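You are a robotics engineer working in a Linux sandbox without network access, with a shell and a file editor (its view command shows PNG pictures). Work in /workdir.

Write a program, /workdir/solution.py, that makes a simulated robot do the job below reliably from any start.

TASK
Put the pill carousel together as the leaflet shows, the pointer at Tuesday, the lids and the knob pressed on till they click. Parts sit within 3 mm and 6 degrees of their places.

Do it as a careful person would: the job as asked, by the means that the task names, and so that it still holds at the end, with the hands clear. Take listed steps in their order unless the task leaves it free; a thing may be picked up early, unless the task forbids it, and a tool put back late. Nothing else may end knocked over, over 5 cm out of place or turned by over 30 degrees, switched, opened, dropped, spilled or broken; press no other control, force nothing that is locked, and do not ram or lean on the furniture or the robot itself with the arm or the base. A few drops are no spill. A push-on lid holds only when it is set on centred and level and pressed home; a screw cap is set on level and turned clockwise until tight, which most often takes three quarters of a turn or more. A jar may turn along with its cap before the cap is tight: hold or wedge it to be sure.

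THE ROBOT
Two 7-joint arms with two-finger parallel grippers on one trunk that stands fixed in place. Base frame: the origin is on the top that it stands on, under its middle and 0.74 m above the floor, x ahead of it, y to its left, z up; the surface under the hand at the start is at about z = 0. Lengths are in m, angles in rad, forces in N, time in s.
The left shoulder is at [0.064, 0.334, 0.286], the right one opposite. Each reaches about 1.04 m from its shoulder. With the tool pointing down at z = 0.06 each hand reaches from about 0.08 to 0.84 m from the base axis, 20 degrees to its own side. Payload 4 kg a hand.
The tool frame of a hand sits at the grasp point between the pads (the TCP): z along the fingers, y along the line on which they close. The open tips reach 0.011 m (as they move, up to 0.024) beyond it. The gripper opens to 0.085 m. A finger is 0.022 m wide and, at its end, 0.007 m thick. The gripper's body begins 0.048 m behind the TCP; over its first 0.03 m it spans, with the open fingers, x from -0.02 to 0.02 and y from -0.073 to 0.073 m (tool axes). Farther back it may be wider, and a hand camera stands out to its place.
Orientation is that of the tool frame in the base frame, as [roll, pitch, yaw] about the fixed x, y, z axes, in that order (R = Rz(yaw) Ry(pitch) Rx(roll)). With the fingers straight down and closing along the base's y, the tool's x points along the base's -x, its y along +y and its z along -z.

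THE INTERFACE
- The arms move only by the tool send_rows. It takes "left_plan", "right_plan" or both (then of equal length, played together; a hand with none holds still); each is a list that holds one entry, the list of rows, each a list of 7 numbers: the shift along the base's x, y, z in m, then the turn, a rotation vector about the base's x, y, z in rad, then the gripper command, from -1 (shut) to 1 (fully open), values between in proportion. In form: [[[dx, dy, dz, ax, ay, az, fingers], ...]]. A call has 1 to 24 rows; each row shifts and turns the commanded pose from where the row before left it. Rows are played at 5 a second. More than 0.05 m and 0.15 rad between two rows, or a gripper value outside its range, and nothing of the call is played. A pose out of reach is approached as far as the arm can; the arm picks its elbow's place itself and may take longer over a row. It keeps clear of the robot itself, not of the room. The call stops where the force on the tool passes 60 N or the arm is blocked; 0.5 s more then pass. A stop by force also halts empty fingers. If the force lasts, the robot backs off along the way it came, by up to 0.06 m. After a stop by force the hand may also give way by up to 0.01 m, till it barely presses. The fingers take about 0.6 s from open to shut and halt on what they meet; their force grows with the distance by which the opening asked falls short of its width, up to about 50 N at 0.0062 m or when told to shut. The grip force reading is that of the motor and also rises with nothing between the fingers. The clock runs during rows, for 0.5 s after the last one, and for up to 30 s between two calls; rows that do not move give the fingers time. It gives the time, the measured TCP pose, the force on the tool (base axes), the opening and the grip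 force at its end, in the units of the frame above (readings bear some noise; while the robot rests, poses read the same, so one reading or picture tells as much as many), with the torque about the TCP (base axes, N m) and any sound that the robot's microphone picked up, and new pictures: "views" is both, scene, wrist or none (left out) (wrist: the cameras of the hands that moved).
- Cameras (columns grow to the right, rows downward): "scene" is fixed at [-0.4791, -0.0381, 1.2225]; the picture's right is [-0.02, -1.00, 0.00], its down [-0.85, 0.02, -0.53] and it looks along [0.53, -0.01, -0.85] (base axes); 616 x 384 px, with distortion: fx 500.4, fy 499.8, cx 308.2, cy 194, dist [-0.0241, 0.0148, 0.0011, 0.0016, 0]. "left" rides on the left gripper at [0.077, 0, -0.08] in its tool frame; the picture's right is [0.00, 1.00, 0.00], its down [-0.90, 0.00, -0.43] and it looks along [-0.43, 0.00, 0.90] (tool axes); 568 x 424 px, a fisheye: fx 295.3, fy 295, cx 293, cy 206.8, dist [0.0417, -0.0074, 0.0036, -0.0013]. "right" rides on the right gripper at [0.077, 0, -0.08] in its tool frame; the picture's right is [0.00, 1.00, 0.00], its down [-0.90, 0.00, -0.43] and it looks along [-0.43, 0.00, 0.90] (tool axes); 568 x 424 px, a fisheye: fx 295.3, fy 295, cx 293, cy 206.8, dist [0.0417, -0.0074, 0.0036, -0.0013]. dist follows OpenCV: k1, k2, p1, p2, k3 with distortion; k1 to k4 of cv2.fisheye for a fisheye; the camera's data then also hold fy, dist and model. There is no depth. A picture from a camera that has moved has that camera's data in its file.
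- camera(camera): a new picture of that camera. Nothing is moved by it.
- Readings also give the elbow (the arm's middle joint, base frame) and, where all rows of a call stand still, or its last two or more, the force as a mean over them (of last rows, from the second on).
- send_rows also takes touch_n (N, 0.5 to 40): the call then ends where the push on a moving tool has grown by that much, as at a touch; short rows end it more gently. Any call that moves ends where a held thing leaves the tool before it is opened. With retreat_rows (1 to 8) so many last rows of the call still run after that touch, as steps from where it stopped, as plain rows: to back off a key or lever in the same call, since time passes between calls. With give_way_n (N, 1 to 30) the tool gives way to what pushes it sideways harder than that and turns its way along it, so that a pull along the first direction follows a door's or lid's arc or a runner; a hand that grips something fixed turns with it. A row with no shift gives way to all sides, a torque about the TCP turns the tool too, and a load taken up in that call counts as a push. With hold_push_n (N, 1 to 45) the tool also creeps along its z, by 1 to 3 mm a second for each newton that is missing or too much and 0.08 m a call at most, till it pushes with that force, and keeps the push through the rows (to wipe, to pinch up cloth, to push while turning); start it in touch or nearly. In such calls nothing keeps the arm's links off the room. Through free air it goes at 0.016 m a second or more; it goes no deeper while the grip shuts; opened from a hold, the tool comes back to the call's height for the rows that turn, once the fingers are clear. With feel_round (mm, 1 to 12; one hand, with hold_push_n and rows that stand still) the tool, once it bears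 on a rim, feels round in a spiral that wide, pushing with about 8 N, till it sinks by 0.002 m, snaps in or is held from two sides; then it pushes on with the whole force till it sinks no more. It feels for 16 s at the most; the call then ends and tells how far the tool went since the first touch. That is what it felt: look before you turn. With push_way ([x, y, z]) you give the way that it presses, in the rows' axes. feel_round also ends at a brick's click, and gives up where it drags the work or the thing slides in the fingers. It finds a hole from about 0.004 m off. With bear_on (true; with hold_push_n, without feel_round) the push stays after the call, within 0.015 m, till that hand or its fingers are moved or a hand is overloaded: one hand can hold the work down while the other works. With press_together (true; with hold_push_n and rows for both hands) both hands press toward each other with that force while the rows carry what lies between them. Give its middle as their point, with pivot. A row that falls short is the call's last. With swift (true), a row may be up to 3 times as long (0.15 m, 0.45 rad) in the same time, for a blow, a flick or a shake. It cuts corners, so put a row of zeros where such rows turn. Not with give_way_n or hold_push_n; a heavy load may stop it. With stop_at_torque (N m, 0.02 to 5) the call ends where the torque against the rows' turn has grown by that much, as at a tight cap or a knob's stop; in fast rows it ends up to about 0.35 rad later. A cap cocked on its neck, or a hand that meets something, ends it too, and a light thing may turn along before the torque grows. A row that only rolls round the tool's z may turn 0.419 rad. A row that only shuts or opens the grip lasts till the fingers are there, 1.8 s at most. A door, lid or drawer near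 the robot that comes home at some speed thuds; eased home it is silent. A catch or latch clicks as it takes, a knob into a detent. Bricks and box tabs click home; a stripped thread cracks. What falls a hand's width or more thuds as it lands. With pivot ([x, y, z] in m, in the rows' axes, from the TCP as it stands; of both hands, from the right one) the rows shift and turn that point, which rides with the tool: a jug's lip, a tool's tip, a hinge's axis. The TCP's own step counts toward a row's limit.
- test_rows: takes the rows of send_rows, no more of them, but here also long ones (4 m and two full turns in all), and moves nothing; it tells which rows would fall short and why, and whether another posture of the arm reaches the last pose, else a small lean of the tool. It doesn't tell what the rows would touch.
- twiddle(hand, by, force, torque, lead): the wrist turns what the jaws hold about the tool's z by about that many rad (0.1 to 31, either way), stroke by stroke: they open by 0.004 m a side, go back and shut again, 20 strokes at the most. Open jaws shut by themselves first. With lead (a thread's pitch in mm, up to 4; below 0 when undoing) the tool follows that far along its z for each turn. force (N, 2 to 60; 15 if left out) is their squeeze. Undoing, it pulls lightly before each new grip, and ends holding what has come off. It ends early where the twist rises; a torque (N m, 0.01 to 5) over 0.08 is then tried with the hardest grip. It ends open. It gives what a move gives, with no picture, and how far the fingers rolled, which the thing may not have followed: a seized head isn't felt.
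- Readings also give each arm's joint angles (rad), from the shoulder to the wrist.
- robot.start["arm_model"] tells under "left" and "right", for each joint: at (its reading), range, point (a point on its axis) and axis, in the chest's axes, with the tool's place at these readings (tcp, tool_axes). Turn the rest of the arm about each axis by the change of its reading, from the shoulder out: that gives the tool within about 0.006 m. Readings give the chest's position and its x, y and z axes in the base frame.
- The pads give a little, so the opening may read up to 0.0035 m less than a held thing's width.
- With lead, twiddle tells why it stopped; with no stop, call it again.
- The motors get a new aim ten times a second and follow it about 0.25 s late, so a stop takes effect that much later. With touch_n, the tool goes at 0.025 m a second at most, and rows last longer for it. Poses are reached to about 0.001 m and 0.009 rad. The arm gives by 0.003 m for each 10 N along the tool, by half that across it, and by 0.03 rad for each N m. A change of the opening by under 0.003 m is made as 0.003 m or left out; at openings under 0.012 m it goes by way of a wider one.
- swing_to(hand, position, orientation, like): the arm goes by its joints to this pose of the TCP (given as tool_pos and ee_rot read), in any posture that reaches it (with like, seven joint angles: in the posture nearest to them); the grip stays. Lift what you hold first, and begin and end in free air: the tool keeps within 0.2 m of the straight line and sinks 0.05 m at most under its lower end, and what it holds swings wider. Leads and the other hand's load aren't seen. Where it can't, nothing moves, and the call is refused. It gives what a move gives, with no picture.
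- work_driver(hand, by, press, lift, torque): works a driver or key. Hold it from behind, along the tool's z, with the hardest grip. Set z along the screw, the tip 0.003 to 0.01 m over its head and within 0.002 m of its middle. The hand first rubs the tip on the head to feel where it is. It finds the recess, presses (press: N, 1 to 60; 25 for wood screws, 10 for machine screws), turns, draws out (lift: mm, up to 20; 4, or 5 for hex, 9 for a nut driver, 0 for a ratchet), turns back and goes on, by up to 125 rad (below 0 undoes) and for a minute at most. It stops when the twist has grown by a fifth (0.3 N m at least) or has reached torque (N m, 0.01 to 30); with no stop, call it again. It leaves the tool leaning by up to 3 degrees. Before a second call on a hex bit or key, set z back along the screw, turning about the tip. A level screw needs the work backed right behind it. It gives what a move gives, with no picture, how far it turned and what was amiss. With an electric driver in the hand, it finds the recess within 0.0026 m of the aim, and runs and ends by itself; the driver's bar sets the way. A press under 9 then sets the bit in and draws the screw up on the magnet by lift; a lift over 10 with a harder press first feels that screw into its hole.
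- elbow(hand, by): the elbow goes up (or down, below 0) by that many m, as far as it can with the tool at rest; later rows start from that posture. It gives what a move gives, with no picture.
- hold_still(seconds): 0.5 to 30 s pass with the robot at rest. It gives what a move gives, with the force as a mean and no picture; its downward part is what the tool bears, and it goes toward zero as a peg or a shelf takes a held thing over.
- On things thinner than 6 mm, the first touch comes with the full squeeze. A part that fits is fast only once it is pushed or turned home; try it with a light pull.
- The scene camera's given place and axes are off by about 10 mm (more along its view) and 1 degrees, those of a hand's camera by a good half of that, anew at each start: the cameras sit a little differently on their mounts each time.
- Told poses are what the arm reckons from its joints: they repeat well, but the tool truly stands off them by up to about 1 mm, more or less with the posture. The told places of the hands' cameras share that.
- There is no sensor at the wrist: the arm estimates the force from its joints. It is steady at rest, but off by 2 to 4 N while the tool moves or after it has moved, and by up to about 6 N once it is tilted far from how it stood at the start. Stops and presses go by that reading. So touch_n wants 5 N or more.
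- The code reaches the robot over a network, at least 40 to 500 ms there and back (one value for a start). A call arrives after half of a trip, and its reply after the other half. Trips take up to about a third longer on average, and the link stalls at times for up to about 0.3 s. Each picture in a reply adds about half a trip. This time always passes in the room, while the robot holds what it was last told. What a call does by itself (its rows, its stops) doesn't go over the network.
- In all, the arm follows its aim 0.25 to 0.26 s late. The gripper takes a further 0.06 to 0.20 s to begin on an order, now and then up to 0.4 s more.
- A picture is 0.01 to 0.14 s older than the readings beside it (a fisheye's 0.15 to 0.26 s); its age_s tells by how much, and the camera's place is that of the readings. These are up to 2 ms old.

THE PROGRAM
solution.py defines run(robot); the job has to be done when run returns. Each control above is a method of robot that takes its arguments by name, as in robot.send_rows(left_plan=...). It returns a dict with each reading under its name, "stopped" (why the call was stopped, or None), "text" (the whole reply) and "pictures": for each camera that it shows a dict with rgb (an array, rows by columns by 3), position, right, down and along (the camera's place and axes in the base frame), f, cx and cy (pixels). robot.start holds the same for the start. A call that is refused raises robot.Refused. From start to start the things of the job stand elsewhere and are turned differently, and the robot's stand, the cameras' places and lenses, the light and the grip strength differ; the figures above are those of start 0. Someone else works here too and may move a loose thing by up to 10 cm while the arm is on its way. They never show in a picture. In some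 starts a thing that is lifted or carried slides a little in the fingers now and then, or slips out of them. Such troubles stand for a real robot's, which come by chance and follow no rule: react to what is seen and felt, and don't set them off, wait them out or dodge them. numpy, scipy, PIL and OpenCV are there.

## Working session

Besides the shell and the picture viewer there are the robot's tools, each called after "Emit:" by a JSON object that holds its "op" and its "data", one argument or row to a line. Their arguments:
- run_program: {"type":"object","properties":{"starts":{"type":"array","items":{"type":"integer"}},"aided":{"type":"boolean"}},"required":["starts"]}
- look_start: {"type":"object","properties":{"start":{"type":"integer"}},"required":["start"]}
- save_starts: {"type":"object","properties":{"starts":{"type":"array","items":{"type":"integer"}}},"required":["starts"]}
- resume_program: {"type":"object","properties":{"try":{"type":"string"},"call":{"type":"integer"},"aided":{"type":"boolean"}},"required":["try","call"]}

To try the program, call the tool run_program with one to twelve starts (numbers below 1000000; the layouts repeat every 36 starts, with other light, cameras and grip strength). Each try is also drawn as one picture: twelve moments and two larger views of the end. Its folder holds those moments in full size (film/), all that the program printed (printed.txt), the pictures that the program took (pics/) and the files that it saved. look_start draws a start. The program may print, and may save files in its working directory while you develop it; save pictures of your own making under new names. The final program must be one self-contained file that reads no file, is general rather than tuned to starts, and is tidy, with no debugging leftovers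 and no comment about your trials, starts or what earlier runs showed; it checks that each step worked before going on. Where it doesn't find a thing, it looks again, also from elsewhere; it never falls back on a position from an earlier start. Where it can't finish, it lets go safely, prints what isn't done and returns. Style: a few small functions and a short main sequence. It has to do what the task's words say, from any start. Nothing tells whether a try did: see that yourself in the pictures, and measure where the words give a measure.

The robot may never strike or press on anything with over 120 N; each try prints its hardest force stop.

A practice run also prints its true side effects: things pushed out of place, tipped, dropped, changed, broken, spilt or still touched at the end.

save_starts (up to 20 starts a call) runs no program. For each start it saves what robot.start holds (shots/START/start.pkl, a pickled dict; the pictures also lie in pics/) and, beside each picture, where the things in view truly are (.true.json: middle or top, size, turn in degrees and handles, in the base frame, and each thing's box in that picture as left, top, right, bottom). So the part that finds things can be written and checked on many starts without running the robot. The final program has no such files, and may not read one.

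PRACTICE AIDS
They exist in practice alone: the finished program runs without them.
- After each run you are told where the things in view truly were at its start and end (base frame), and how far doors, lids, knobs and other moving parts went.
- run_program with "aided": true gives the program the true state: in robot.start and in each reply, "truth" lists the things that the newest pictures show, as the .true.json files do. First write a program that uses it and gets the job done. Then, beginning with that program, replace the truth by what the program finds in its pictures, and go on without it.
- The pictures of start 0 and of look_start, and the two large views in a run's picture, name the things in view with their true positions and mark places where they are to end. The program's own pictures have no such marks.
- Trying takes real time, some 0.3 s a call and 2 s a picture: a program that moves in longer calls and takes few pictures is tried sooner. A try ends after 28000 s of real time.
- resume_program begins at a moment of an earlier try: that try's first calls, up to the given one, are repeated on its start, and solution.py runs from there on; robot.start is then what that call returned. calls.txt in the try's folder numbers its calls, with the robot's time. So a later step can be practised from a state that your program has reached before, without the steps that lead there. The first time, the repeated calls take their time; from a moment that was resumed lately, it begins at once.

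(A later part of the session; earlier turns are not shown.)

```bash
cd /workdir; python3 - <<'E'
import pickle, cv2, numpy as np, json
for g in range(2,4):
    ims=[]
    for s in range(g*9,g*9+9):
        d=pickle.load(open(f'shots/{s}/start.pkl','rb'))
        im=d['pictures']['scene']['rgb'][:,:,::-1].copy()
        cv2.putText(im,str(s),(5,20),0,0.7,(0,255,255),2)
        ims.append(im)
    cv2.imwrite(f'v/scenes{g}.png',np.vstack([np.hstack(ims[i*3:i*3+3]) for i in range(3)]))
S=700
im=np.full((900,1200,3),255,np.uint8)
P=lambda x,y:(int(600-y*S),int(700-x*S))
names=set()
for x in np.arange(-0.2,1,0.1): cv2.line(im,P(x,-.8),P(x,.8),(220,220,220)); cv2.putText(im,f'{x:.1f}',P(x,.8),0,.4,(0,0,0))
for y in np.arange(-0.8,.81,0.1): cv2.line(im,P(-.2,y),P(.9,y),(220,220,220)); cv2.putText(im,f'{y:.1f}',P(-.2,y),0,.4,(0,0,0))
for s in range(36):
    T={}
    for c in ['scene','left','right']:
        for t in json.load(open(f'shots/{s}/pics/000_{c}.true.json'))['things']: T[t['name']]=t
    names|=set(T)
    b=T['carousel base']
    P2=np.array([t['centre'][:2] for n,t in T.items() if n!='carousel base'])
    D=np.linalg.norm(P2[:,None]-P2[None],axis=2)+np.eye(len(P2))
    print(s,len(T),b['centre'],b['yaw'],b['size'],'minD %.3f'%D.min(),'minbase %.3f'%np.linalg.norm(P2-b['centre'][:2],axis=1).min(), {t['tilt'] for t in T.values()}, {tuple(t['size']) for t in T.values()})
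    for n,t in T.items():
        col=(255,0,0) if 'pot' in n else (0,0,255) if 'lid' in n else (0,160,0) if 'base' in n else (0,0,0) if 'pointer' in n else (128,128,128)
        cv2.circle(im,P(*t['centre'][:2]),4,col,-1)
        cv2.putText(im,str(s),P(*t['centre'][:2]),0,.3,(0,0,0))
for y in (.33,-.33): cv2.circle(im,P(.06,y),int(.046*S),(0,0,0),2)
cv2.circle(im,P(0,0),int(.05*S),(0,0,0),2)
print(names)
cv2.imwrite('v/layout.png',im)
E
```

```text
0 16 [0.245, -0.128, 0.04] 37.0 [0.22, 0.22, 0.081] minD 0.069 minbase 0.200 {0} {(0.024, 0.024, 0.046), (0.043, 0.043, 0.012), (0.03, 0.062, 0.009), (0.036, 0.036, 0.042), (0.22, 0.22, 0.081)}
1 16 [0.234, 0.041, 0.04] -124.0 [0.22, 0.22, 0.081] minD 0.081 minbase 0.202 {0} {(0.024, 0.024, 0.046), (0.043, 0.043, 0.012), (0.03, 0.062, 0.009), (0.036, 0.036, 0.042), (0.22, 0.22, 0.081)}
2 16 [0.283, 0.036, 0.04] -97.0 [0.22, 0.22, 0.081] minD 0.088 minbase 0.176 {0} {(0.024, 0.024, 0.046), (0.043, 0.043, 0.012), (0.03, 0.062, 0.009), (0.036, 0.036, 0.042), (0.22, 0.22, 0.081)}
3 16 [0.236, 0.017, 0.04] -94.0 [0.22, 0.22, 0.081] minD 0.069 minbase 0.174 {0} {(0.024, 0.024, 0.046), (0.043, 0.043, 0.012), (0.03, 0.062, 0.009), (0.036, 0.036, 0.042), (0.22, 0.22, 0.081)}
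4 16 [0.275, 0.135, 0.04] -87.0 [0.22, 0.22, 0.081] minD 0.060 minbase 0.174 {0} {(0.024, 0.024, 0.046), (0.043, 0.043, 0.012), (0.03, 0.062, 0.009), (0.036, 0.036, 0.042), (0.22, 0.22, 0.081)}
5 16 [0.3, 0.02, 0.04] -90.0 [0.22, 0.22, 0.081] minD 0.066 minbase 0.154 {0} {(0.024, 0.024, 0.046), (0.043, 0.043, 0.012), (0.03, 0.062, 0.009), (0.036, 0.036, 0.042), (0.22, 0.22, 0.081)}
6 16 [0.251, -0.054, 0.04] -99.0 [0.22, 0.22, 0.081] minD 0.082 minbase 0.182 {0} {(0.024, 0.024, 0.046), (0.043, 0.043, 0.012), (0.03, 0.062, 0.009), (0.036, 0.036, 0.042), (0.22, 0.22, 0.081)}
7 16 [0.225, 0.04, 0.04] 72.0 [0.22, 0.22, 0.081] minD 0.072 minbase 0.183 {0} {(0.024, 0.024, 0.046), (0.043, 0.043, 0.012), (0.03, 0.062, 0.009), (0.036, 0.036, 0.042), (0.22, 0.22, 0.081)}
8 16 [0.212, -0.01, 0.04] 87.0 [0.22, 0.22, 0.081] minD 0.079 minbase 0.179 {0} {(0.024, 0.024, 0.046), (0.043, 0.043, 0.012), (0.03, 0.062, 0.009), (0.036, 0.036, 0.042), (0.22, 0.22, 0.081)}
9 16 [0.339, 0.034, 0.04] 175.0 [0.22, 0.22, 0.081] minD 0.083 minbase 0.179 {0} {(0.024, 0.024, 0.046), (0.043, 0.043, 0.012), (0.03, 0.062, 0.009), (0.036, 0.036, 0.042), (0.22, 0.22, 0.081)}
10 16 [0.3, -0.08, 0.04] -90.0 [0.22, 0.22, 0.081] minD 0.071 minbase 0.172 {0} {(0.024, 0.024, 0.046), (0.043, 0.043, 0.012), (0.03, 0.062, 0.009), (0.036, 0.036, 0.042), (0.22, 0.22, 0.081)}
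11 16 [0.298, 0.05, 0.04] -87.0 [0.22, 0.22, 0.081] minD 0.058 minbase 0.178 {0} {(0.024, 0.024, 0.046), (0.043, 0.043, 0.012), (0.03, 0.062, 0.009), (0.036, 0.036, 0.042), (0.22, 0.22, 0.081)}
12 16 [0.229, 0.109, 0.04] -10.0 [0.22, 0.22, 0.081] minD 0.070 minbase 0.191 {0} {(0.024, 0.024, 0.046), (0.043, 0.043, 0.012), (0.03, 0.062, 0.009), (0.036, 0.036, 0.042), (0.22, 0.22, 0.081)}
13 16 [0.289, 0.123, 0.04] -85.0 [0.22, 0.22, 0.081] minD 0.068 minbase 0.163 {0} {(0.024, 0.024, 0.046), (0.043, 0.043, 0.012), (0.03, 0.062, 0.009), (0.036, 0.036, 0.042), (0.22, 0.22, 0.081)}
14 16 [0.265, 0.028, 0.04] -93.0 [0.22, 0.22, 0.081] minD 0.071 minbase 0.166 {0} {(0.024, 0.024, 0.046), (0.043, 0.043, 0.012), (0.03, 0.062, 0.009), (0.036, 0.036, 0.042), (0.22, 0.22, 0.081)}
15 16 [0.333, -0.008, 0.04] 1.0 [0.22, 0.22, 0.081] minD 0.068 minbase 0.170 {0} {(0.024, 0.024, 0.046), (0.043, 0.043, 0.012), (0.03, 0.062, 0.009), (0.036, 0.036, 0.042), (0.22, 0.22, 0.081)}
16 16 [0.266, 0.029, 0.04] -88.0 [0.22, 0.22, 0.081] minD 0.079 minbase 0.158 {0} {(0.024, 0.024, 0.046), (0.043, 0.043, 0.012), (0.03, 0.062, 0.009), (0.036, 0.036, 0.042), (0.22, 0.22, 0.081)}
17 16 [0.302, 0.143, 0.04] -179.0 [0.22, 0.22, 0.081] minD 0.064 minbase 0.192 {0} {(0.024, 0.024, 0.046), (0.043, 0.043, 0.012), (0.03, 0.062, 0.009), (0.036, 0.036, 0.042), (0.22, 0.22, 0.081)}
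18 16 [0.263, -0.086, 0.04] -93.0 [0.22, 0.22, 0.081] minD 0.061 minbase 0.176 {0} {(0.024, 0.024, 0.046), (0.043, 0.043, 0.012), (0.03, 0.062, 0.009), (0.036, 0.036, 0.042), (0.22, 0.22, 0.081)}
19 16 [0.3, 0.02, 0.04] -90.0 [0.22, 0.22, 0.081] minD 0.081 minbase 0.158 {0} {(0.024, 0.024, 0.046), (0.043, 0.043, 0.012), (0.03, 0.062, 0.009), (0.036, 0.036, 0.042), (0.22, 0.22, 0.081)}
20 16 [0.286, 0.164, 0.04] -10.0 [0.22, 0.22, 0.081] minD 0.074 minbase 0.217 {0} {(0.024, 0.024, 0.046), (0.043, 0.043, 0.012), (0.03, 0.062, 0.009), (0.036, 0.036, 0.042), (0.22, 0.22, 0.081)}
21 16 [0.3, 0.02, 0.04] -90.0 [0.22, 0.22, 0.081] minD 0.086 minbase 0.162 {0} {(0.024, 0.024, 0.046), (0.043, 0.043, 0.012), (0.03, 0.062, 0.009), (0.036, 0.036, 0.042), (0.22, 0.22, 0.081)}
22 16 [0.3, -0.08, 0.04] -90.0 [0.22, 0.22, 0.081] minD 0.082 minbase 0.156 {0} {(0.024, 0.024, 0.046), (0.043, 0.043, 0.012), (0.03, 0.062, 0.009), (0.036, 0.036, 0.042), (0.22, 0.22, 0.081)}
23 16 [0.19, 0.051, 0.04] 0.0 [0.22, 0.22, 0.081] minD 0.074 minbase 0.164 {0} {(0.024, 0.024, 0.046), (0.043, 0.043, 0.012), (0.03, 0.062, 0.009), (0.036, 0.036, 0.042), (0.22, 0.22, 0.081)}
24 16 [0.187, 0.135, 0.04] 7.0 [0.22, 0.22, 0.081] minD 0.060 minbase 0.179 {0} {(0.024, 0.024, 0.046), (0.043, 0.043, 0.012), (0.03, 0.062, 0.009), (0.036, 0.036, 0.042), (0.22, 0.22, 0.081)}
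25 16 [0.332, 0.014, 0.04] 7.0 [0.22, 0.22, 0.081] minD 0.089 minbase 0.184 {0} {(0.024, 0.024, 0.046), (0.043, 0.043, 0.012), (0.03, 0.062, 0.009), (0.036, 0.036, 0.042), (0.22, 0.22, 0.081)}
26 16 [0.266, -0.01, 0.04] 94.0 [0.22, 0.22, 0.081] minD 0.070 minbase 0.173 {0} {(0.024, 0.024, 0.046), (0.043, 0.043, 0.012), (0.03, 0.062, 0.009), (0.036, 0.036, 0.042), (0.22, 0.22, 0.081)}
27 16 [0.285, 0.016, 0.04] -100.0 [0.22, 0.22, 0.081] minD 0.071 minbase 0.178 {0} {(0.024, 0.024, 0.046), (0.043, 0.043, 0.012), (0.03, 0.062, 0.009), (0.036, 0.036, 0.042), (0.22, 0.22, 0.081)}
28 16 [0.284, 0.021, 0.04] 108.0 [0.22, 0.22, 0.081] minD 0.070 minbase 0.178 {0} {(0.024, 0.024, 0.046), (0.043, 0.043, 0.012), (0.03, 0.062, 0.009), (0.036, 0.036, 0.042), (0.22, 0.22, 0.081)}
29 16 [0.256, 0.018, 0.04] -85.0 [0.22, 0.22, 0.081] minD 0.069 minbase 0.175 {0} {(0.024, 0.024, 0.046), (0.043, 0.043, 0.012), (0.03, 0.062, 0.009), (0.036, 0.036, 0.042), (0.22, 0.22, 0.081)}
30 16 [0.272, 0.028, 0.04] -91.0 [0.22, 0.22, 0.081] minD 0.091 minbase 0.179 {0} {(0.024, 0.024, 0.046), (0.043, 0.043, 0.012), (0.03, 0.062, 0.009), (0.036, 0.036, 0.042), (0.22, 0.22, 0.081)}
31 16 [0.2, 0.07, 0.04] -90.0 [0.22, 0.22, 0.081] minD 0.064 minbase 0.176 {0} {(0.024, 0.024, 0.046), (0.043, 0.043, 0.012), (0.03, 0.062, 0.009), (0.036, 0.036, 0.042), (0.22, 0.22, 0.081)}
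32 16 [0.229, 0.058, 0.04] -177.0 [0.22, 0.22, 0.081] minD 0.085 minbase 0.207 {0} {(0.024, 0.024, 0.046), (0.043, 0.043, 0.012), (0.03, 0.062, 0.009), (0.036, 0.036, 0.042), (0.22, 0.22, 0.081)}
33 16 [0.192, 0.052, 0.04] 0.0 [0.22, 0.22, 0.081] minD 0.073 minbase 0.162 {0} {(0.024, 0.024, 0.046), (0.043, 0.043, 0.012), (0.03, 0.062, 0.009), (0.036, 0.036, 0.042), (0.22, 0.22, 0.081)}
34 16 [0.307, 0.119, 0.04] -91.0 [0.22, 0.22, 0.081] minD 0.077 minbase 0.154 {0} {(0.024, 0.024, 0.046), (0.043, 0.043, 0.012), (0.03, 0.062, 0.009), (0.036, 0.036, 0.042), (0.22, 0.22, 0.081)}
35 16 [0.291, 0.034, 0.04] 82.0 [0.22, 0.22, 0.081] minD 0.071 minbase 0.189 {0} {(0.024, 0.024, 0.046), (0.043, 0.043, 0.012), (0.03, 0.062, 0.009), (0.036, 0.036, 0.042), (0.22, 0.22, 0.081)}
{'green pill pot', 'grey column', 'blue lid', 'yellow pill pot', 'orange pill pot', 'purple lid', 'red lid', 'blue pill pot', 'yellow lid', 'orange lid', 'green lid', 'black pointer', 'red pill pot', 'carousel base', 'purple pill pot', 'pink pill pot'}
```

View /workdir/v/layout.png

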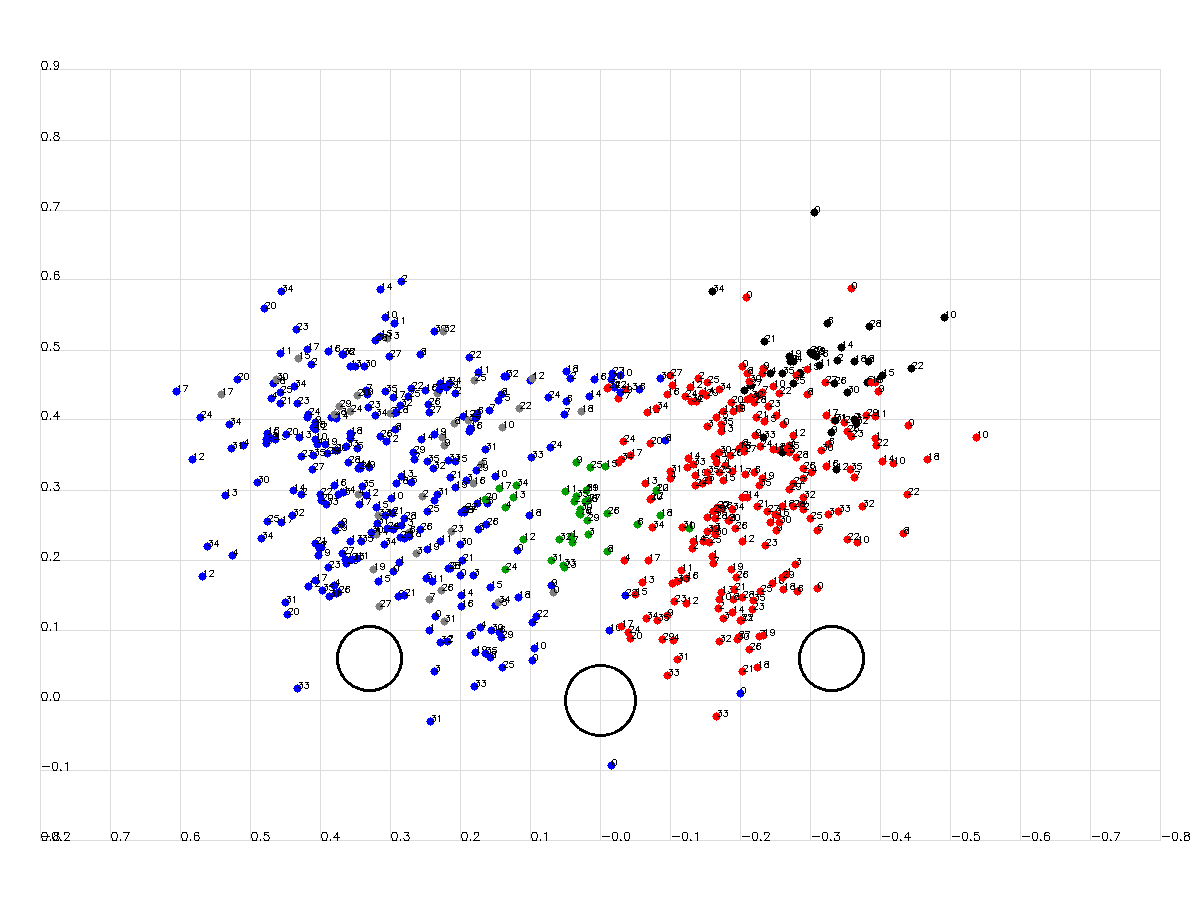

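View /workdir/v/scenes2.png

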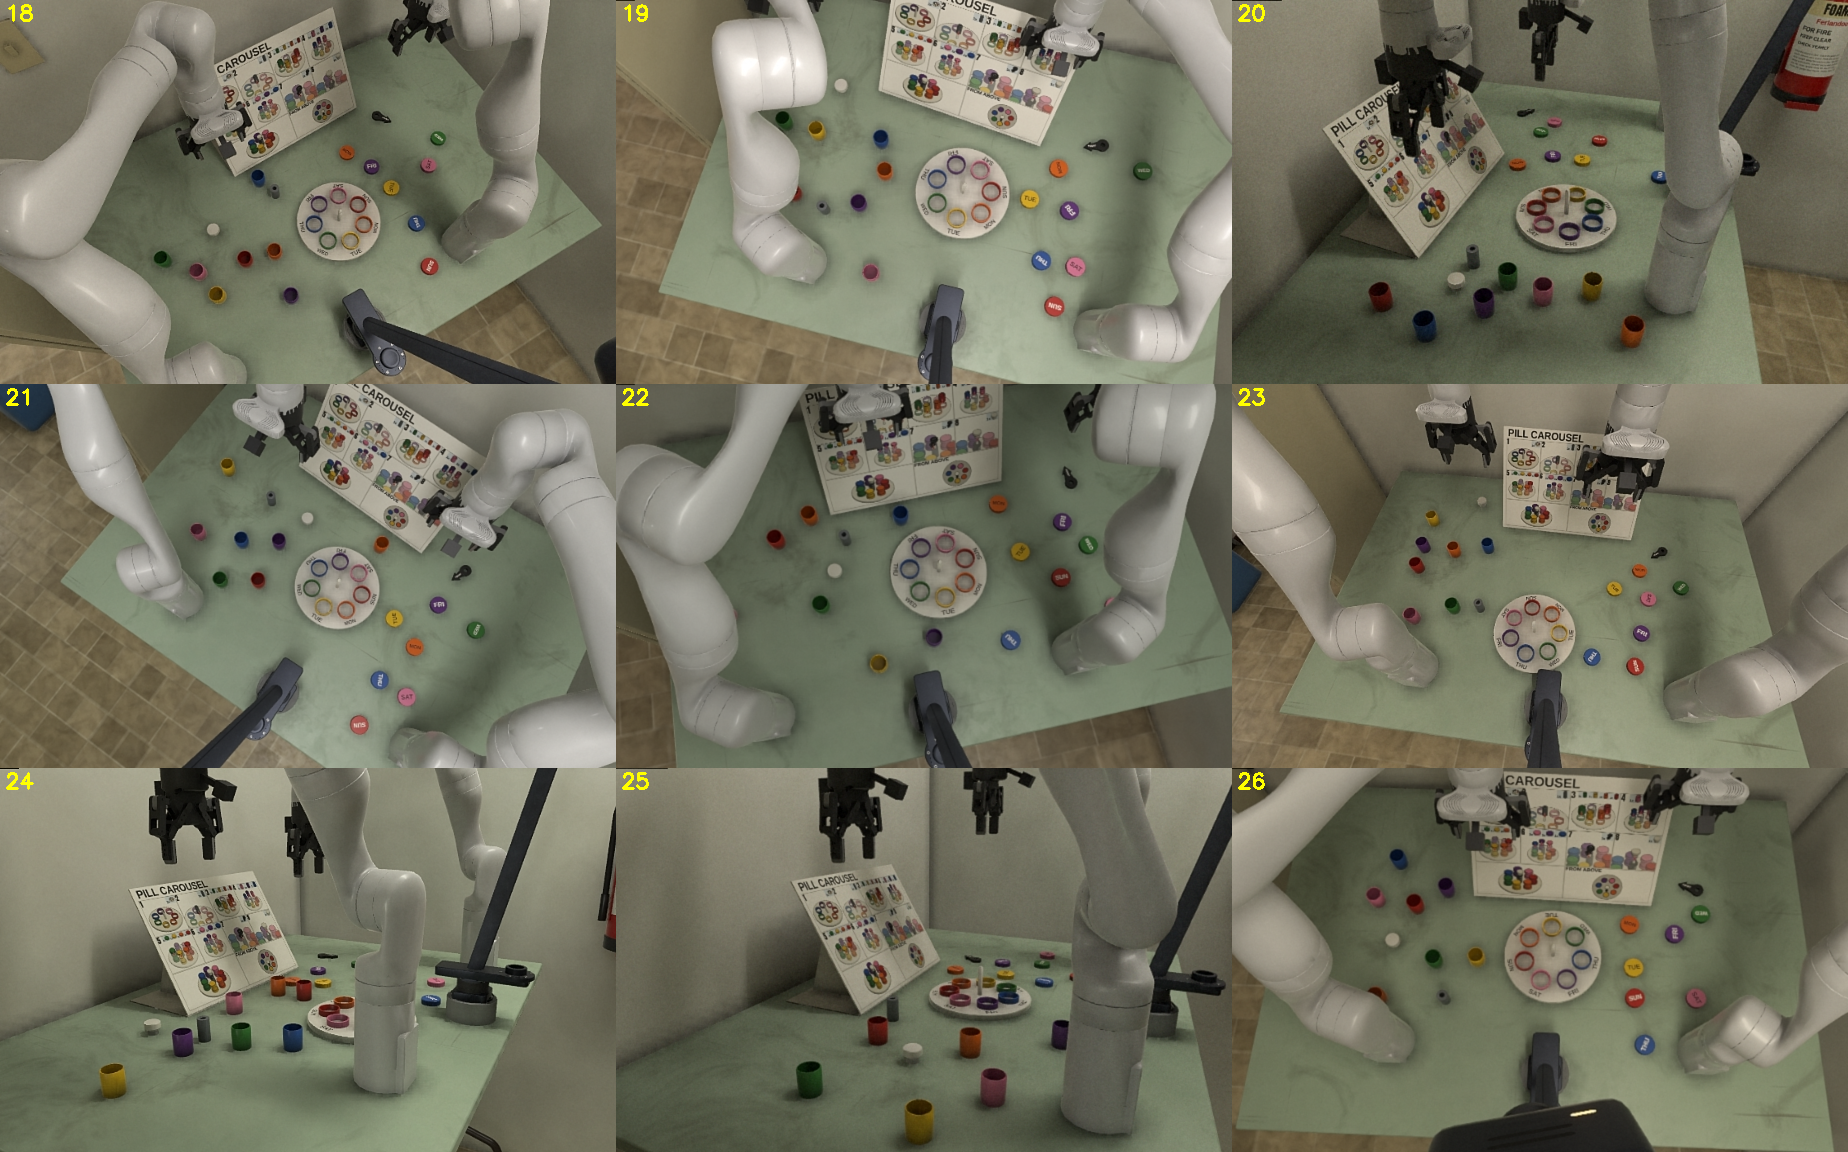

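View /workdir/v/scenes3.png

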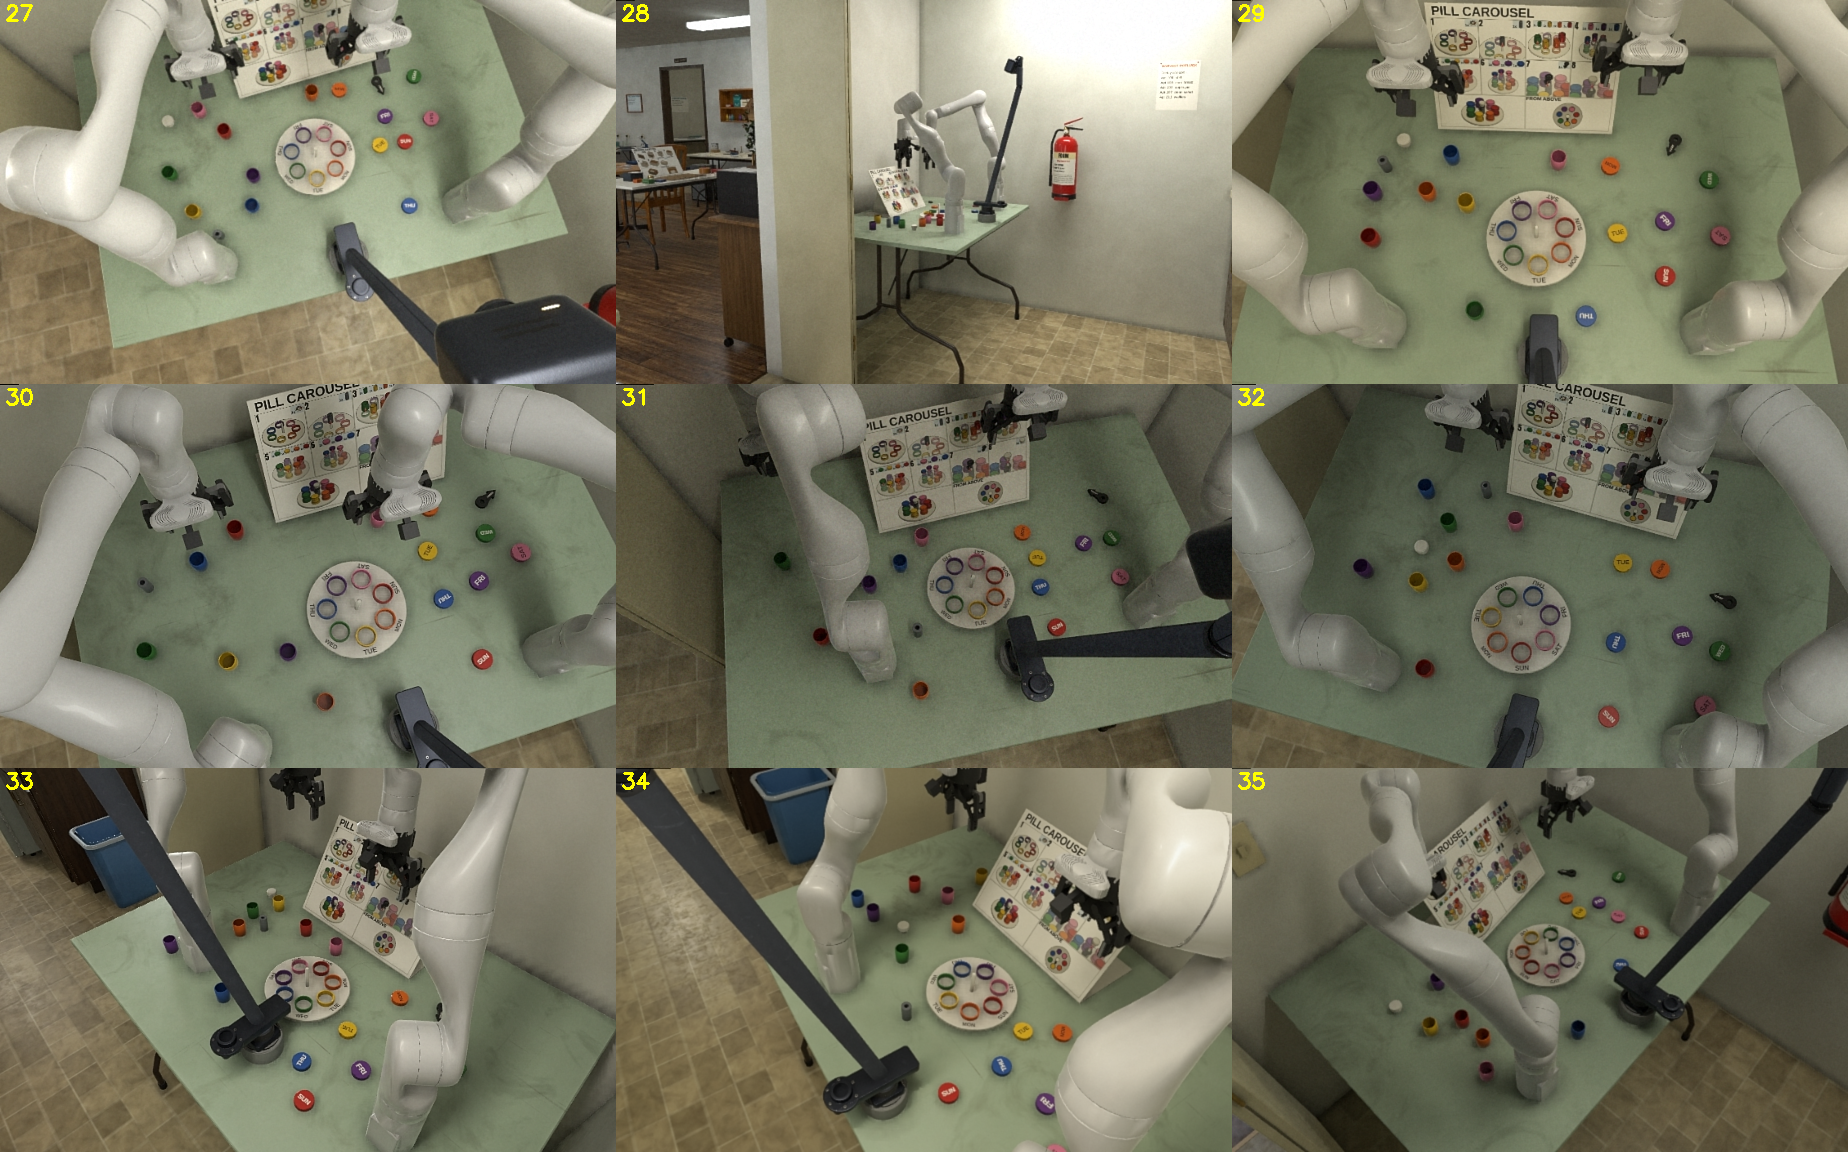

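```bash
cd /workdir; cat > cam.py <<'E'
import numpy as np, cv2
def axes(p): 
    R=np.array([p['right'],p['down'],p['along']],float); u,s,v=np.linalg.svd(R); return u@v
def K(p): return np.array([[p['f'],0,p['cx']],[0,p.get('fy',p['f']),p['cy']],[0,0,1.]])
def proj(p,X):
    X=np.asarray(X,float).reshape(-1,3); c=(X-np.array(p['position']))@axes(p).T
    if p['model']=='fisheye':
        r=np.hypot(c[:,0],c[:,1]); t=np.arctan2(r,c[:,2]); k=p['dist']
        td=t*(1+k[0]*t**2+k[1]*t**4+k[2]*t**6+k[3]*t**8); s=td/np.maximum(r,1e-9)
        return np.c_[p['f']*c[:,0]*s+p['cx'],p['fy']*c[:,1]*s+p['cy']]
    return cv2.projectPoints(c,np.zeros(3),np.zeros(3),K(p),np.array(p['dist']))[0].reshape(-1,2)
def ray(p,uv):
    uv=np.asarray(uv,float).reshape(-1,1,2)
    if p['model']=='fisheye': n=cv2.fisheye.undistortPoints(uv,K(p),np.array(p['dist']))
    else: n=cv2.undistortPoints(uv,K(p),np.array(p['dist']))
    d=np.c_[n.reshape(-1,2),np.ones(len(uv))]@axes(p); return d/np.linalg.norm(d,axis=1,keepdims=True)
def onz(p,uv,z=0):
    d=ray(p,uv); o=np.array(p['position']); return o+d*((z-o[2])/d[:,2])[:,None]
def tri(ps,uvs):
    A=np.zeros((3,3));b=np.zeros(3)
    for p,uv in zip(ps,uvs):
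        d=ray(p,uv)[0];M=np.eye(3)-np.outer(d,d);A+=M;b+=M@np.array(p['position'])
    return np.linalg.solve(A,b)
E
python3 - <<'E'
import pickle, cv2, numpy as np
from cam import *
d=pickle.load(open('shots/5/start.pkl','rb'))['pictures']
print(onz(d['scene'],[[188,128],[366,128]]))
cv2.imwrite('v/a.png',np.hstack([cv2.resize(d[c]['rgb'][:,:,::-1],None,fx=1.7,fy=1.7,interpolation=cv2.INTER_CUBIC) for c in ('left','right')]))
E
```

```text
[[ 0.51856955  0.26612563  0.        ]
 [ 0.51421927 -0.16085791  0.        ]]
```

View /workdir/v/a.png

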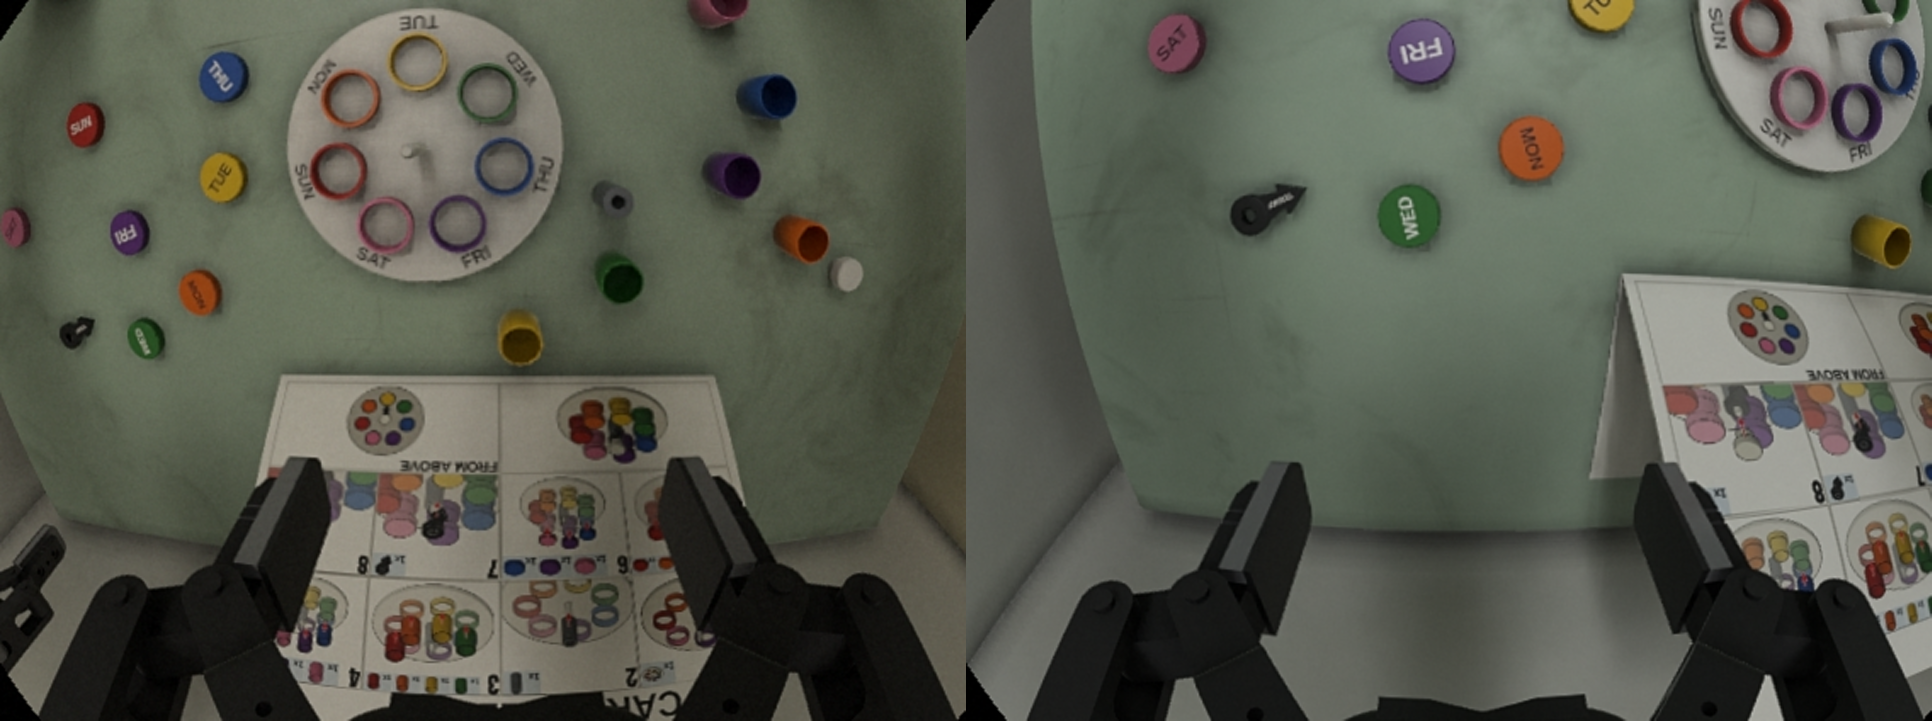

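```bash
cd /workdir; cat > lib0.py <<'E'
import numpy as np, pickle
from scipy.spatial.transform import Rotation as Rot
class B:
    def __init__(s,robot):
        s.r=robot; s.last=robot.start
        s.p={h:np.array(s.last[h+'_tool_pos']) for h in('left','right')}
        s.R={h:Rot.from_euler('xyz',s.last[h+'_ee_rot']) for h in('left','right')}
        s.g={'left':1,'right':1}; s.n=0
    def sync(s,h):
        s.p[h]=np.array(s.last[h+'_tool_pos']); s.R[h]=Rot.from_euler('xyz',s.last[h+'_ee_rot'])
    def go(s,h,p,R=None,g=None,step=0.04,hold=0,**kw):
        p=np.array(p,float); R=s.R[h] if R is None else R
        if g is not None: s.g[h]=g
        d=p-s.p[h]; w=(R*s.R[h].inv()).as_rotvec()
        n=int(max(1,np.ceil(np.linalg.norm(d)/step),np.ceil(np.linalg.norm(w)/0.14)))
        rows=[[*(d/n),*(w/n),s.g[h]]]*n+[[0]*6+[s.g[h]]]*hold
        rows=[[float(x) for x in r] for r in rows]
        while rows:
            k={k:v for k,v in kw.items() if k!='views' or len(rows)<=24}
            s.last=s.r.send_rows(**{h+'_plan':[rows[:24]]},**k); rows=rows[24:]
            if s.last['stopped']: print('STOP',s.last['stopped']); break
        s.sync(h)
        print(h,'want',p.round(4),'got',s.p[h],s.last[h+'_ft_force'],s.last[h+'_width'],s.last['clock'])
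        return s.last
    def save(s,name):
        pickle.dump({k:v for k,v in s.last.items()},open(name+'.pkl','wb'))
def down(yaw=0,tilt=0):
    # yaw 0: camera on the robot's side; tilt>0 swings the fingers away from the camera's side
    return Rot.from_euler('z',yaw)*Rot.from_euler('y',-tilt)*Rot.from_matrix(np.diag([-1.,1,-1]))
def camat(c,R): return np.array(c)-R.apply([.077,0,-.08])
E
cat > body.py <<'E'
def run(robot):
    b=B(robot)
    print(robot.start.keys())
    b.go('right',[.4,-.45,.35])
    a=np.radians(50); u=np.array([np.cos(a),0,np.sin(a)]); n=np.array([-np.sin(a),0,np.cos(a)])
    R=down(0,np.radians(35))
    i=0
    for s,ys in ((.07,(.16,-.05)),(.16,(-.1,0,.1,.2)),(.25,(.2,.1,0,-.1))):
        for y in ys:
            c=np.array([.515,y,0])+u*s+n*.17
            r=b.go('left',camat(c,R),R,hold=3,views='wrist'); b.save(f'leaf{i}'); i+=1
    print(r['text'])
    b.go('left',[.3,.05,.3],down())
    for j,(p,R) in enumerate([([.3,.02,.15],down()),([.27,.02,.13],down(0,.3)),([.3,.05,.13],down(-1.2,.3)),([.32,.2,.08],down()),([.36,.45,.07],down()),([.3,.45,.07],down(0,.6))]):
        b.go('left',p,R,hold=3,views='wrist'); b.save(f'part{j}')
    b.go('left',[.36,.45,.3],down())
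    for j,(p,R) in enumerate([([.47,-.41,.05],down()),([.42,-.23,.04],down()),([.36,-.23,.05],down(0,.6))]):
        b.go('right',p,R,hold=3,views='wrist'); b.save(f'rpart{j}')
    b.go('right',[.36,-.3,.3],down())
E
cat lib0.py body.py > solution.py
```

```text
(no output)
```

Emit:
{"op": "run_program", "data": {
  "starts": [5],
  "aided": true
}}

```text
start 5: the program ran to its end; ended at 52 s after 23 calls; force stops 0; side effects: none; picture: runs/004_start5/film.png
truly, at the start (base frame, m): carousel base middle [0.3, 0.02, 0.04], turned -90.0 degrees; red pill pot middle [0.092, 0.185, 0.021], turned 152.0 degrees; orange pill pot middle [0.359, 0.347, 0.021], turned 162.0 degrees; yellow pill pot middle [0.456, 0.099, 0.021], turned -159.0 degrees; green pill pot middle [0.402, 0.178, 0.021], turned 161.0 degrees; blue pill pot middle [0.244, 0.295, 0.021], turned -79.0 degrees; purple pill pot middle [0.311, 0.269, 0.021], turned -45.0 degrees; pink pill pot middle [0.173, 0.248, 0.021], turned -149.0 degrees; grey column middle [0.337, 0.169, 0.023], turned -33.0 degrees; black pointer middle [0.453, -0.382, 0.005], turned -159.0 degrees; red lid middle [0.242, -0.31, 0.006], turned 101.0 degrees; orange lid middle [0.417, -0.199, 0.006], turned 19.0 degrees; yellow lid middle [0.313, -0.155, 0.006], turned 139.0 degrees; green lid middle [0.464, -0.281, 0.006], turned -169.0 degrees; blue lid middle [0.227, -0.148, 0.006], turned 34.0 degrees; purple lid middle [0.353, -0.271, 0.006], turned -77.0 degrees
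truly, at the end (base frame, m): carousel base middle [0.3, 0.02, 0.04], turned -90.0 degrees; red pill pot middle [0.092, 0.185, 0.021], turned 152.0 degrees; orange pill pot middle [0.359, 0.347, 0.021], turned 162.0 degrees; yellow pill pot middle [0.456, 0.099, 0.021], turned -159.0 degrees; green pill pot middle [0.402, 0.178, 0.021], turned 161.0 degrees; blue pill pot middle [0.244, 0.295, 0.021], turned -79.0 degrees; purple pill pot middle [0.311, 0.269, 0.021], turned -45.0 degrees; pink pill pot middle [0.173, 0.248, 0.021], turned -149.0 degrees; grey column middle [0.337, 0.169, 0.023], turned -33.0 degrees; black pointer middle [0.453, -0.382, 0.005], turned -159.0 degrees; red lid middle [0.242, -0.31, 0.006], turned 101.0 degrees; orange lid middle [0.417, -0.199, 0.006], turned 19.0 degrees; yellow lid middle [0.313, -0.155, 0.006], turned 139.0 degrees; green lid middle [0.464, -0.281, 0.006], turned -169.0 degrees; blue lid middle [0.227, -0.148, 0.006], turned 34.0 degrees; purple lid middle [0.353, -0.271, 0.006], turned -77.0 degrees
5966 0.     0.2105] got [ 5.959e-01 -4.000e-04  2.109e-01] [0.0, -0.3, 1.1] 0.0851 11.6
left want [0.5966 0.1    0.2105] got [0.5969 0.1003 0.2102] [0.0, -0.2, 0.4] 0.0851 13.4
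left want [0.5966 0.2    0.2105] got [0.5966 0.1999 0.2107] [-1.1, -0.3, 1.1] 0.0851 15.3
left want [0.6544 0.2    0.2794] got [0.6548 0.2004 0.2795] [-0.6, 0.7, -0.5] 0.0851 17.1
left want [0.6544 0.1    0.2794] got [0.6544 0.0991 0.2793] [0.0, 1.3, 0.9] 0.0851 18.9
left want [0.6544 0.     0.2794] got [6.547e-01 5.000e-04 2.794e-01] [-1.2, 0.1, 0.7] 0.0851 20.8
left want [ 0.6544 -0.1     0.2794] got [ 0.6541 -0.1001  0.2793] [-0.6, 0.0, 1.6] 0.0851 22.6
clock: 22.6
left_tool_pos: [0.6541, -0.1001, 0.2793]
left_ee_rot: [3.138, 0.609, 3.14]
left_ft_force: [-0.6, 0.0, 1.6]
left_mean force: [-0.57, 0.26, 1.17]
left_moment: [-0.2, 0.0, 0.03]
left_width: 0.0851
left_gripper_force: 0.1
left_joint angles: [0.716, 0.773, -0.197, 0.984, 0.677, 1.047, 2.068]
left_elbow: [0.285, 0.1418, 0.5879]
right_tool_pos: [0.4003, -0.45, 0.3497]
right_ee_rot: [3.142, 0.002, 3.141]
right_ft_force: [0.8, 0.1, 0.4]
right_mean force: [0.83, 0.11, 0.48]
right_moment: [0.02, 0.0, 0.02]
right_width: 0.0851
right_gripper_force: 0.0
right_joint angles: [-1.339, 0.463, -1.503, 1.569, 0.461, 1.541, 2.971]
right_elbow: [0.091, -0.5099, 0.6649]
left joints allow a turn about the tool's z of: [1.047, -5.934]
chest position: [0.0002, 0.0, 0.2857]
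chest axes: [[1.0, 0.0, 0.0], [0.0, 1.0, 0.0], [0.0, 0.0, 1.0]]
left want [0.3  0.05 0.3 ] got [0.2994 0.0502 0.301 ] [-0.3, -0.9, 1.7] 0.0851 25.4
left want [0.3  0.02 0.15] got [0.3003 0.0194 0.1491] [-1.9, -1.2, 2.1] 0.0851 27.4
left want [0.27 0.02 0.13] got [0.2703 0.0201 0.1304] [-0.6, 0.8, 0.7] 0.0851 29.2
left want [0.3  0.05 0.13] got [0.3    0.0493 0.1298] [-1.0, -2.0, 1.0] 0.0851 32.2
left want [0.32 0.2  0.08] got [0.3201 0.2001 0.0803] [0.3, -1.1, 1.0] 0.0851 35.3
left want [0.36 0.45 0.07] got [0.3595 0.4506 0.0697] [-1.4, -1.8, 1.8] 0.0851 37.9
left want [0.3  0.45 0.07] got [0.333  0.4501 0.0703] [0.1, 0.2, 1.0] 0.0851 39.6
left want [0.36 0.45 0.3 ] got [0.36   0.4502 0.3007] [-0.9, -1.7, 0.4] 0.0851 42.7
right want [ 0.47 -0.41  0.05] got [ 0.4703 -0.4097  0.0496] [0.3, -1.5, 0.3] 0.0851 45.4
right want [ 0.42 -0.23  0.04] got [ 0.4196 -0.23    0.0407] [1.0, -0.7, -0.1] 0.0851 47.7
right want [ 0.36 -0.23  0.05] got [ 0.3825 -0.2295  0.0472] [0.5, 0.1, 0.0] 0.0851 49.8
right want [ 0.36 -0.3   0.3 ] got [ 0.3597 -0.3001  0.3   ] [0.0, 1.0, -0.9] 0.0851 52.4
```

```bash
cd /workdir; ls runs/004_start5 runs/004_start5/*/ | head -80; cat runs/004_start5/calls.txt | head -8; python3 - <<'E'
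import pickle, cv2, numpy as np, glob
D='runs/004_start5/'
def L(n):
    f=glob.glob(D+'**/'+n+'.pkl',recursive=True)[0]; return pickle.load(open(f,'rb'))
def im(n,c='left'): return L(n)['pictures'][c]['rgb'][:,:,::-1]
up=lambda x,f=1.6:cv2.resize(x,None,fx=f,fy=f,interpolation=cv2.INTER_CUBIC)
r=lambda i:up(im(f'leaf{i}')[::-1,::-1])
cv2.imwrite('v/a.png',np.vstack([np.hstack([r(9),r(6)]),np.hstack([r(8),r(7)])]))
cv2.imwrite('v/b.png',np.vstack([np.hstack([r(5),r(4)]),np.hstack([r(3),r(2)])]))
cv2.imwrite('v/c.png',np.hstack([r(0),r(1)]))
cv2.imwrite('v/d.png',np.vstack([np.hstack([up(im(f'part{j}')) for j in js]) for js in((0,1),(2,3))]))
cv2.imwrite('v/e.png',np.vstack([np.hstack([up(im('part4')),up(im('part5'))]),np.hstack([up(im('rpart0','right')),up(im('rpart2','right'))])]))
print(L('part0').keys()); print(L('part4').get('truth'))
E
```

```text
runs/004_start5:
calls.txt
film
film.png
leaf0.pkl
leaf1.pkl
leaf2.pkl
leaf3.pkl
leaf4.pkl
leaf5.pkl
leaf6.pkl
leaf7.pkl
leaf8.pkl
leaf9.pkl
part0.pkl
part1.pkl
part2.pkl
part3.pkl
part4.pkl
part5.pkl
pics
printed.txt
rpart0.pkl
rpart1.pkl
rpart2.pkl
solution.py

runs/004_start5/film/:
00_0s.png
01_5s.png
02_12s.png
03_12s.png
04_17s.png
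05_23s.png
06_29s.png
07_35s.png
08_43s.png
09_43s.png
10_48s.png
11_52s.png

runs/004_start5/pics/:
000_left.json
000_left.png
000_right.json
000_right.png
000_scene.json
000_scene.png
002_left.json
002_left.png
004_left.json
004_left.png
005_left.json
005_left.png
006_left.json
006_left.png
008_left.json
008_left.png
009_left.json
009_left.png
010_left.json
010_left.png
012_left.json
012_left.png
013_left.json
013_left.png
014_left.json
014_left.png
017_left.json
017_left.png
018_left.json
018_left.png
020_left.json
020_left.png
021_left.json
021_left.png
023_left.json
023_left.png
024_left.json
024_left.png
1 2.1 s send_rows
2 5.5 s send_rows
3 7.9 s send_rows
4 9.8 s send_rows
5 11.6 s send_rows
6 13.4 s send_rows
7 15.3 s send_rows
8 17.1 s send_rows
dict_keys(['stopped', 'text', 'clock', 'left_tool_pos', 'left_ee_rot', 'left_ft_force', 'left_mean force', 'left_moment', 'left_width', 'left_gripper_force', 'left_joint angles', 'left_elbow', 'right_tool_pos', 'right_ee_rot', 'right_ft_force', 'right_mean force', 'right_moment', 'right_width', 'right_gripper_force', 'right_joint angles', 'right_elbow', "left joints allow a turn about the tool's z of", 'chest position', 'chest axes', 'truth', 'pictures'])
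[{'name': 'carousel base', 'centre': [0.3, 0.02, 0.04], 'size': [0.22, 0.22, 0.081], 'yaw': -90.0, 'tilt': 0, 'foot_top_z': [0.0, 0.081]}, {'name': 'red pill pot', 'centre': [0.092, 0.185, 0.021], 'size': [0.036, 0.036, 0.042], 'yaw': 152.0, 'tilt': 0, 'foot_top_z': [0.0, 0.042]}, {'name': 'orange pill pot', 'centre': [0.359, 0.347, 0.021], 'size': [0.036, 0.036, 0.042], 'yaw': 162.0, 'tilt': 0, 'foot_top_z': [0.0, 0.042]}, {'name': 'yellow pill pot', 'centre': [0.456, 0.099, 0.021], 'size': [0.036, 0.036, 0.042], 'yaw': -159.0, 'tilt': 0, 'foot_top_z': [0.0, 0.042]}, {'name': 'green pill pot', 'centre': [0.402, 0.178, 0.021], 'size': [0.036, 0.036, 0.042], 'yaw': 161.0, 'tilt': 0, 'foot_top_z': [0.0, 0.042]}, {'name': 'blue pill pot', 'centre': [0.244, 0.295, 0.021], 'size': [0.036, 0.036, 0.042], 'yaw': -79.0, 'tilt': 0, 'foot_top_z': [0.0, 0.042]}, {'name': 'purple pill pot', 'centre': [0.311, 0.269, 0.021], 'size': [0.036, 0.036, 0.042], 'yaw': -45.0, 'tilt': 0, 'foot_top_z': [0.0, 0.042]}, {'name': 'pink pill pot', 'centre': [0.173, 0.248, 0.021], 'size': [0.036, 0.036, 0.042], 'yaw': -149.0, 'tilt': 0, 'foot_top_z': [0.0, 0.042]}, {'name': 'grey column', 'centre': [0.337, 0.169, 0.023], 'size': [0.024, 0.024, 0.046], 'yaw': -33.0, 'tilt': 0, 'foot_top_z': [0.0, 0.046]}, {'name': 'black pointer', 'centre': [0.453, -0.382, 0.005], 'size': [0.03, 0.062, 0.009], 'yaw': -159.0, 'tilt': 0, 'foot_top_z': [0.0, 0.009]}, {'name': 'red lid', 'centre': [0.242, -0.31, 0.006], 'size': [0.043, 0.043, 0.012], 'yaw': 101.0, 'tilt': 0, 'foot_top_z': [0.0, 0.012]}, {'name': 'orange lid', 'centre': [0.417, -0.199, 0.006], 'size': [0.043, 0.043, 0.012], 'yaw': 19.0, 'tilt': 0, 'foot_top_z': [0.0, 0.012]}, {'name': 'yellow lid', 'centre': [0.313, -0.155, 0.006], 'size': [0.043, 0.043,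 0.012], 'yaw': 139.0, 'tilt': 0, 'foot_top_z': [0.0, 0.012]}, {'name': 'green lid', 'centre': [0.464, -0.281, 0.006], 'size': [0.043, 0.043, 0.012], 'yaw': -169.0, 'tilt': 0, 'foot_top_z': [0.0, 0.012]}, {'name': 'blue lid', 'centre': [0.227, -0.148, 0.006], 'size': [0.043, 0.043, 0.012], 'yaw': 34.0, 'tilt': 0, 'foot_top_z': [0.0, 0.012]}, {'name': 'purple lid', 'centre': [0.353, -0.271, 0.006], 'size': [0.043, 0.043, 0.012], 'yaw': -77.0, 'tilt': 0, 'foot_top_z': [0.0, 0.012]}]
```

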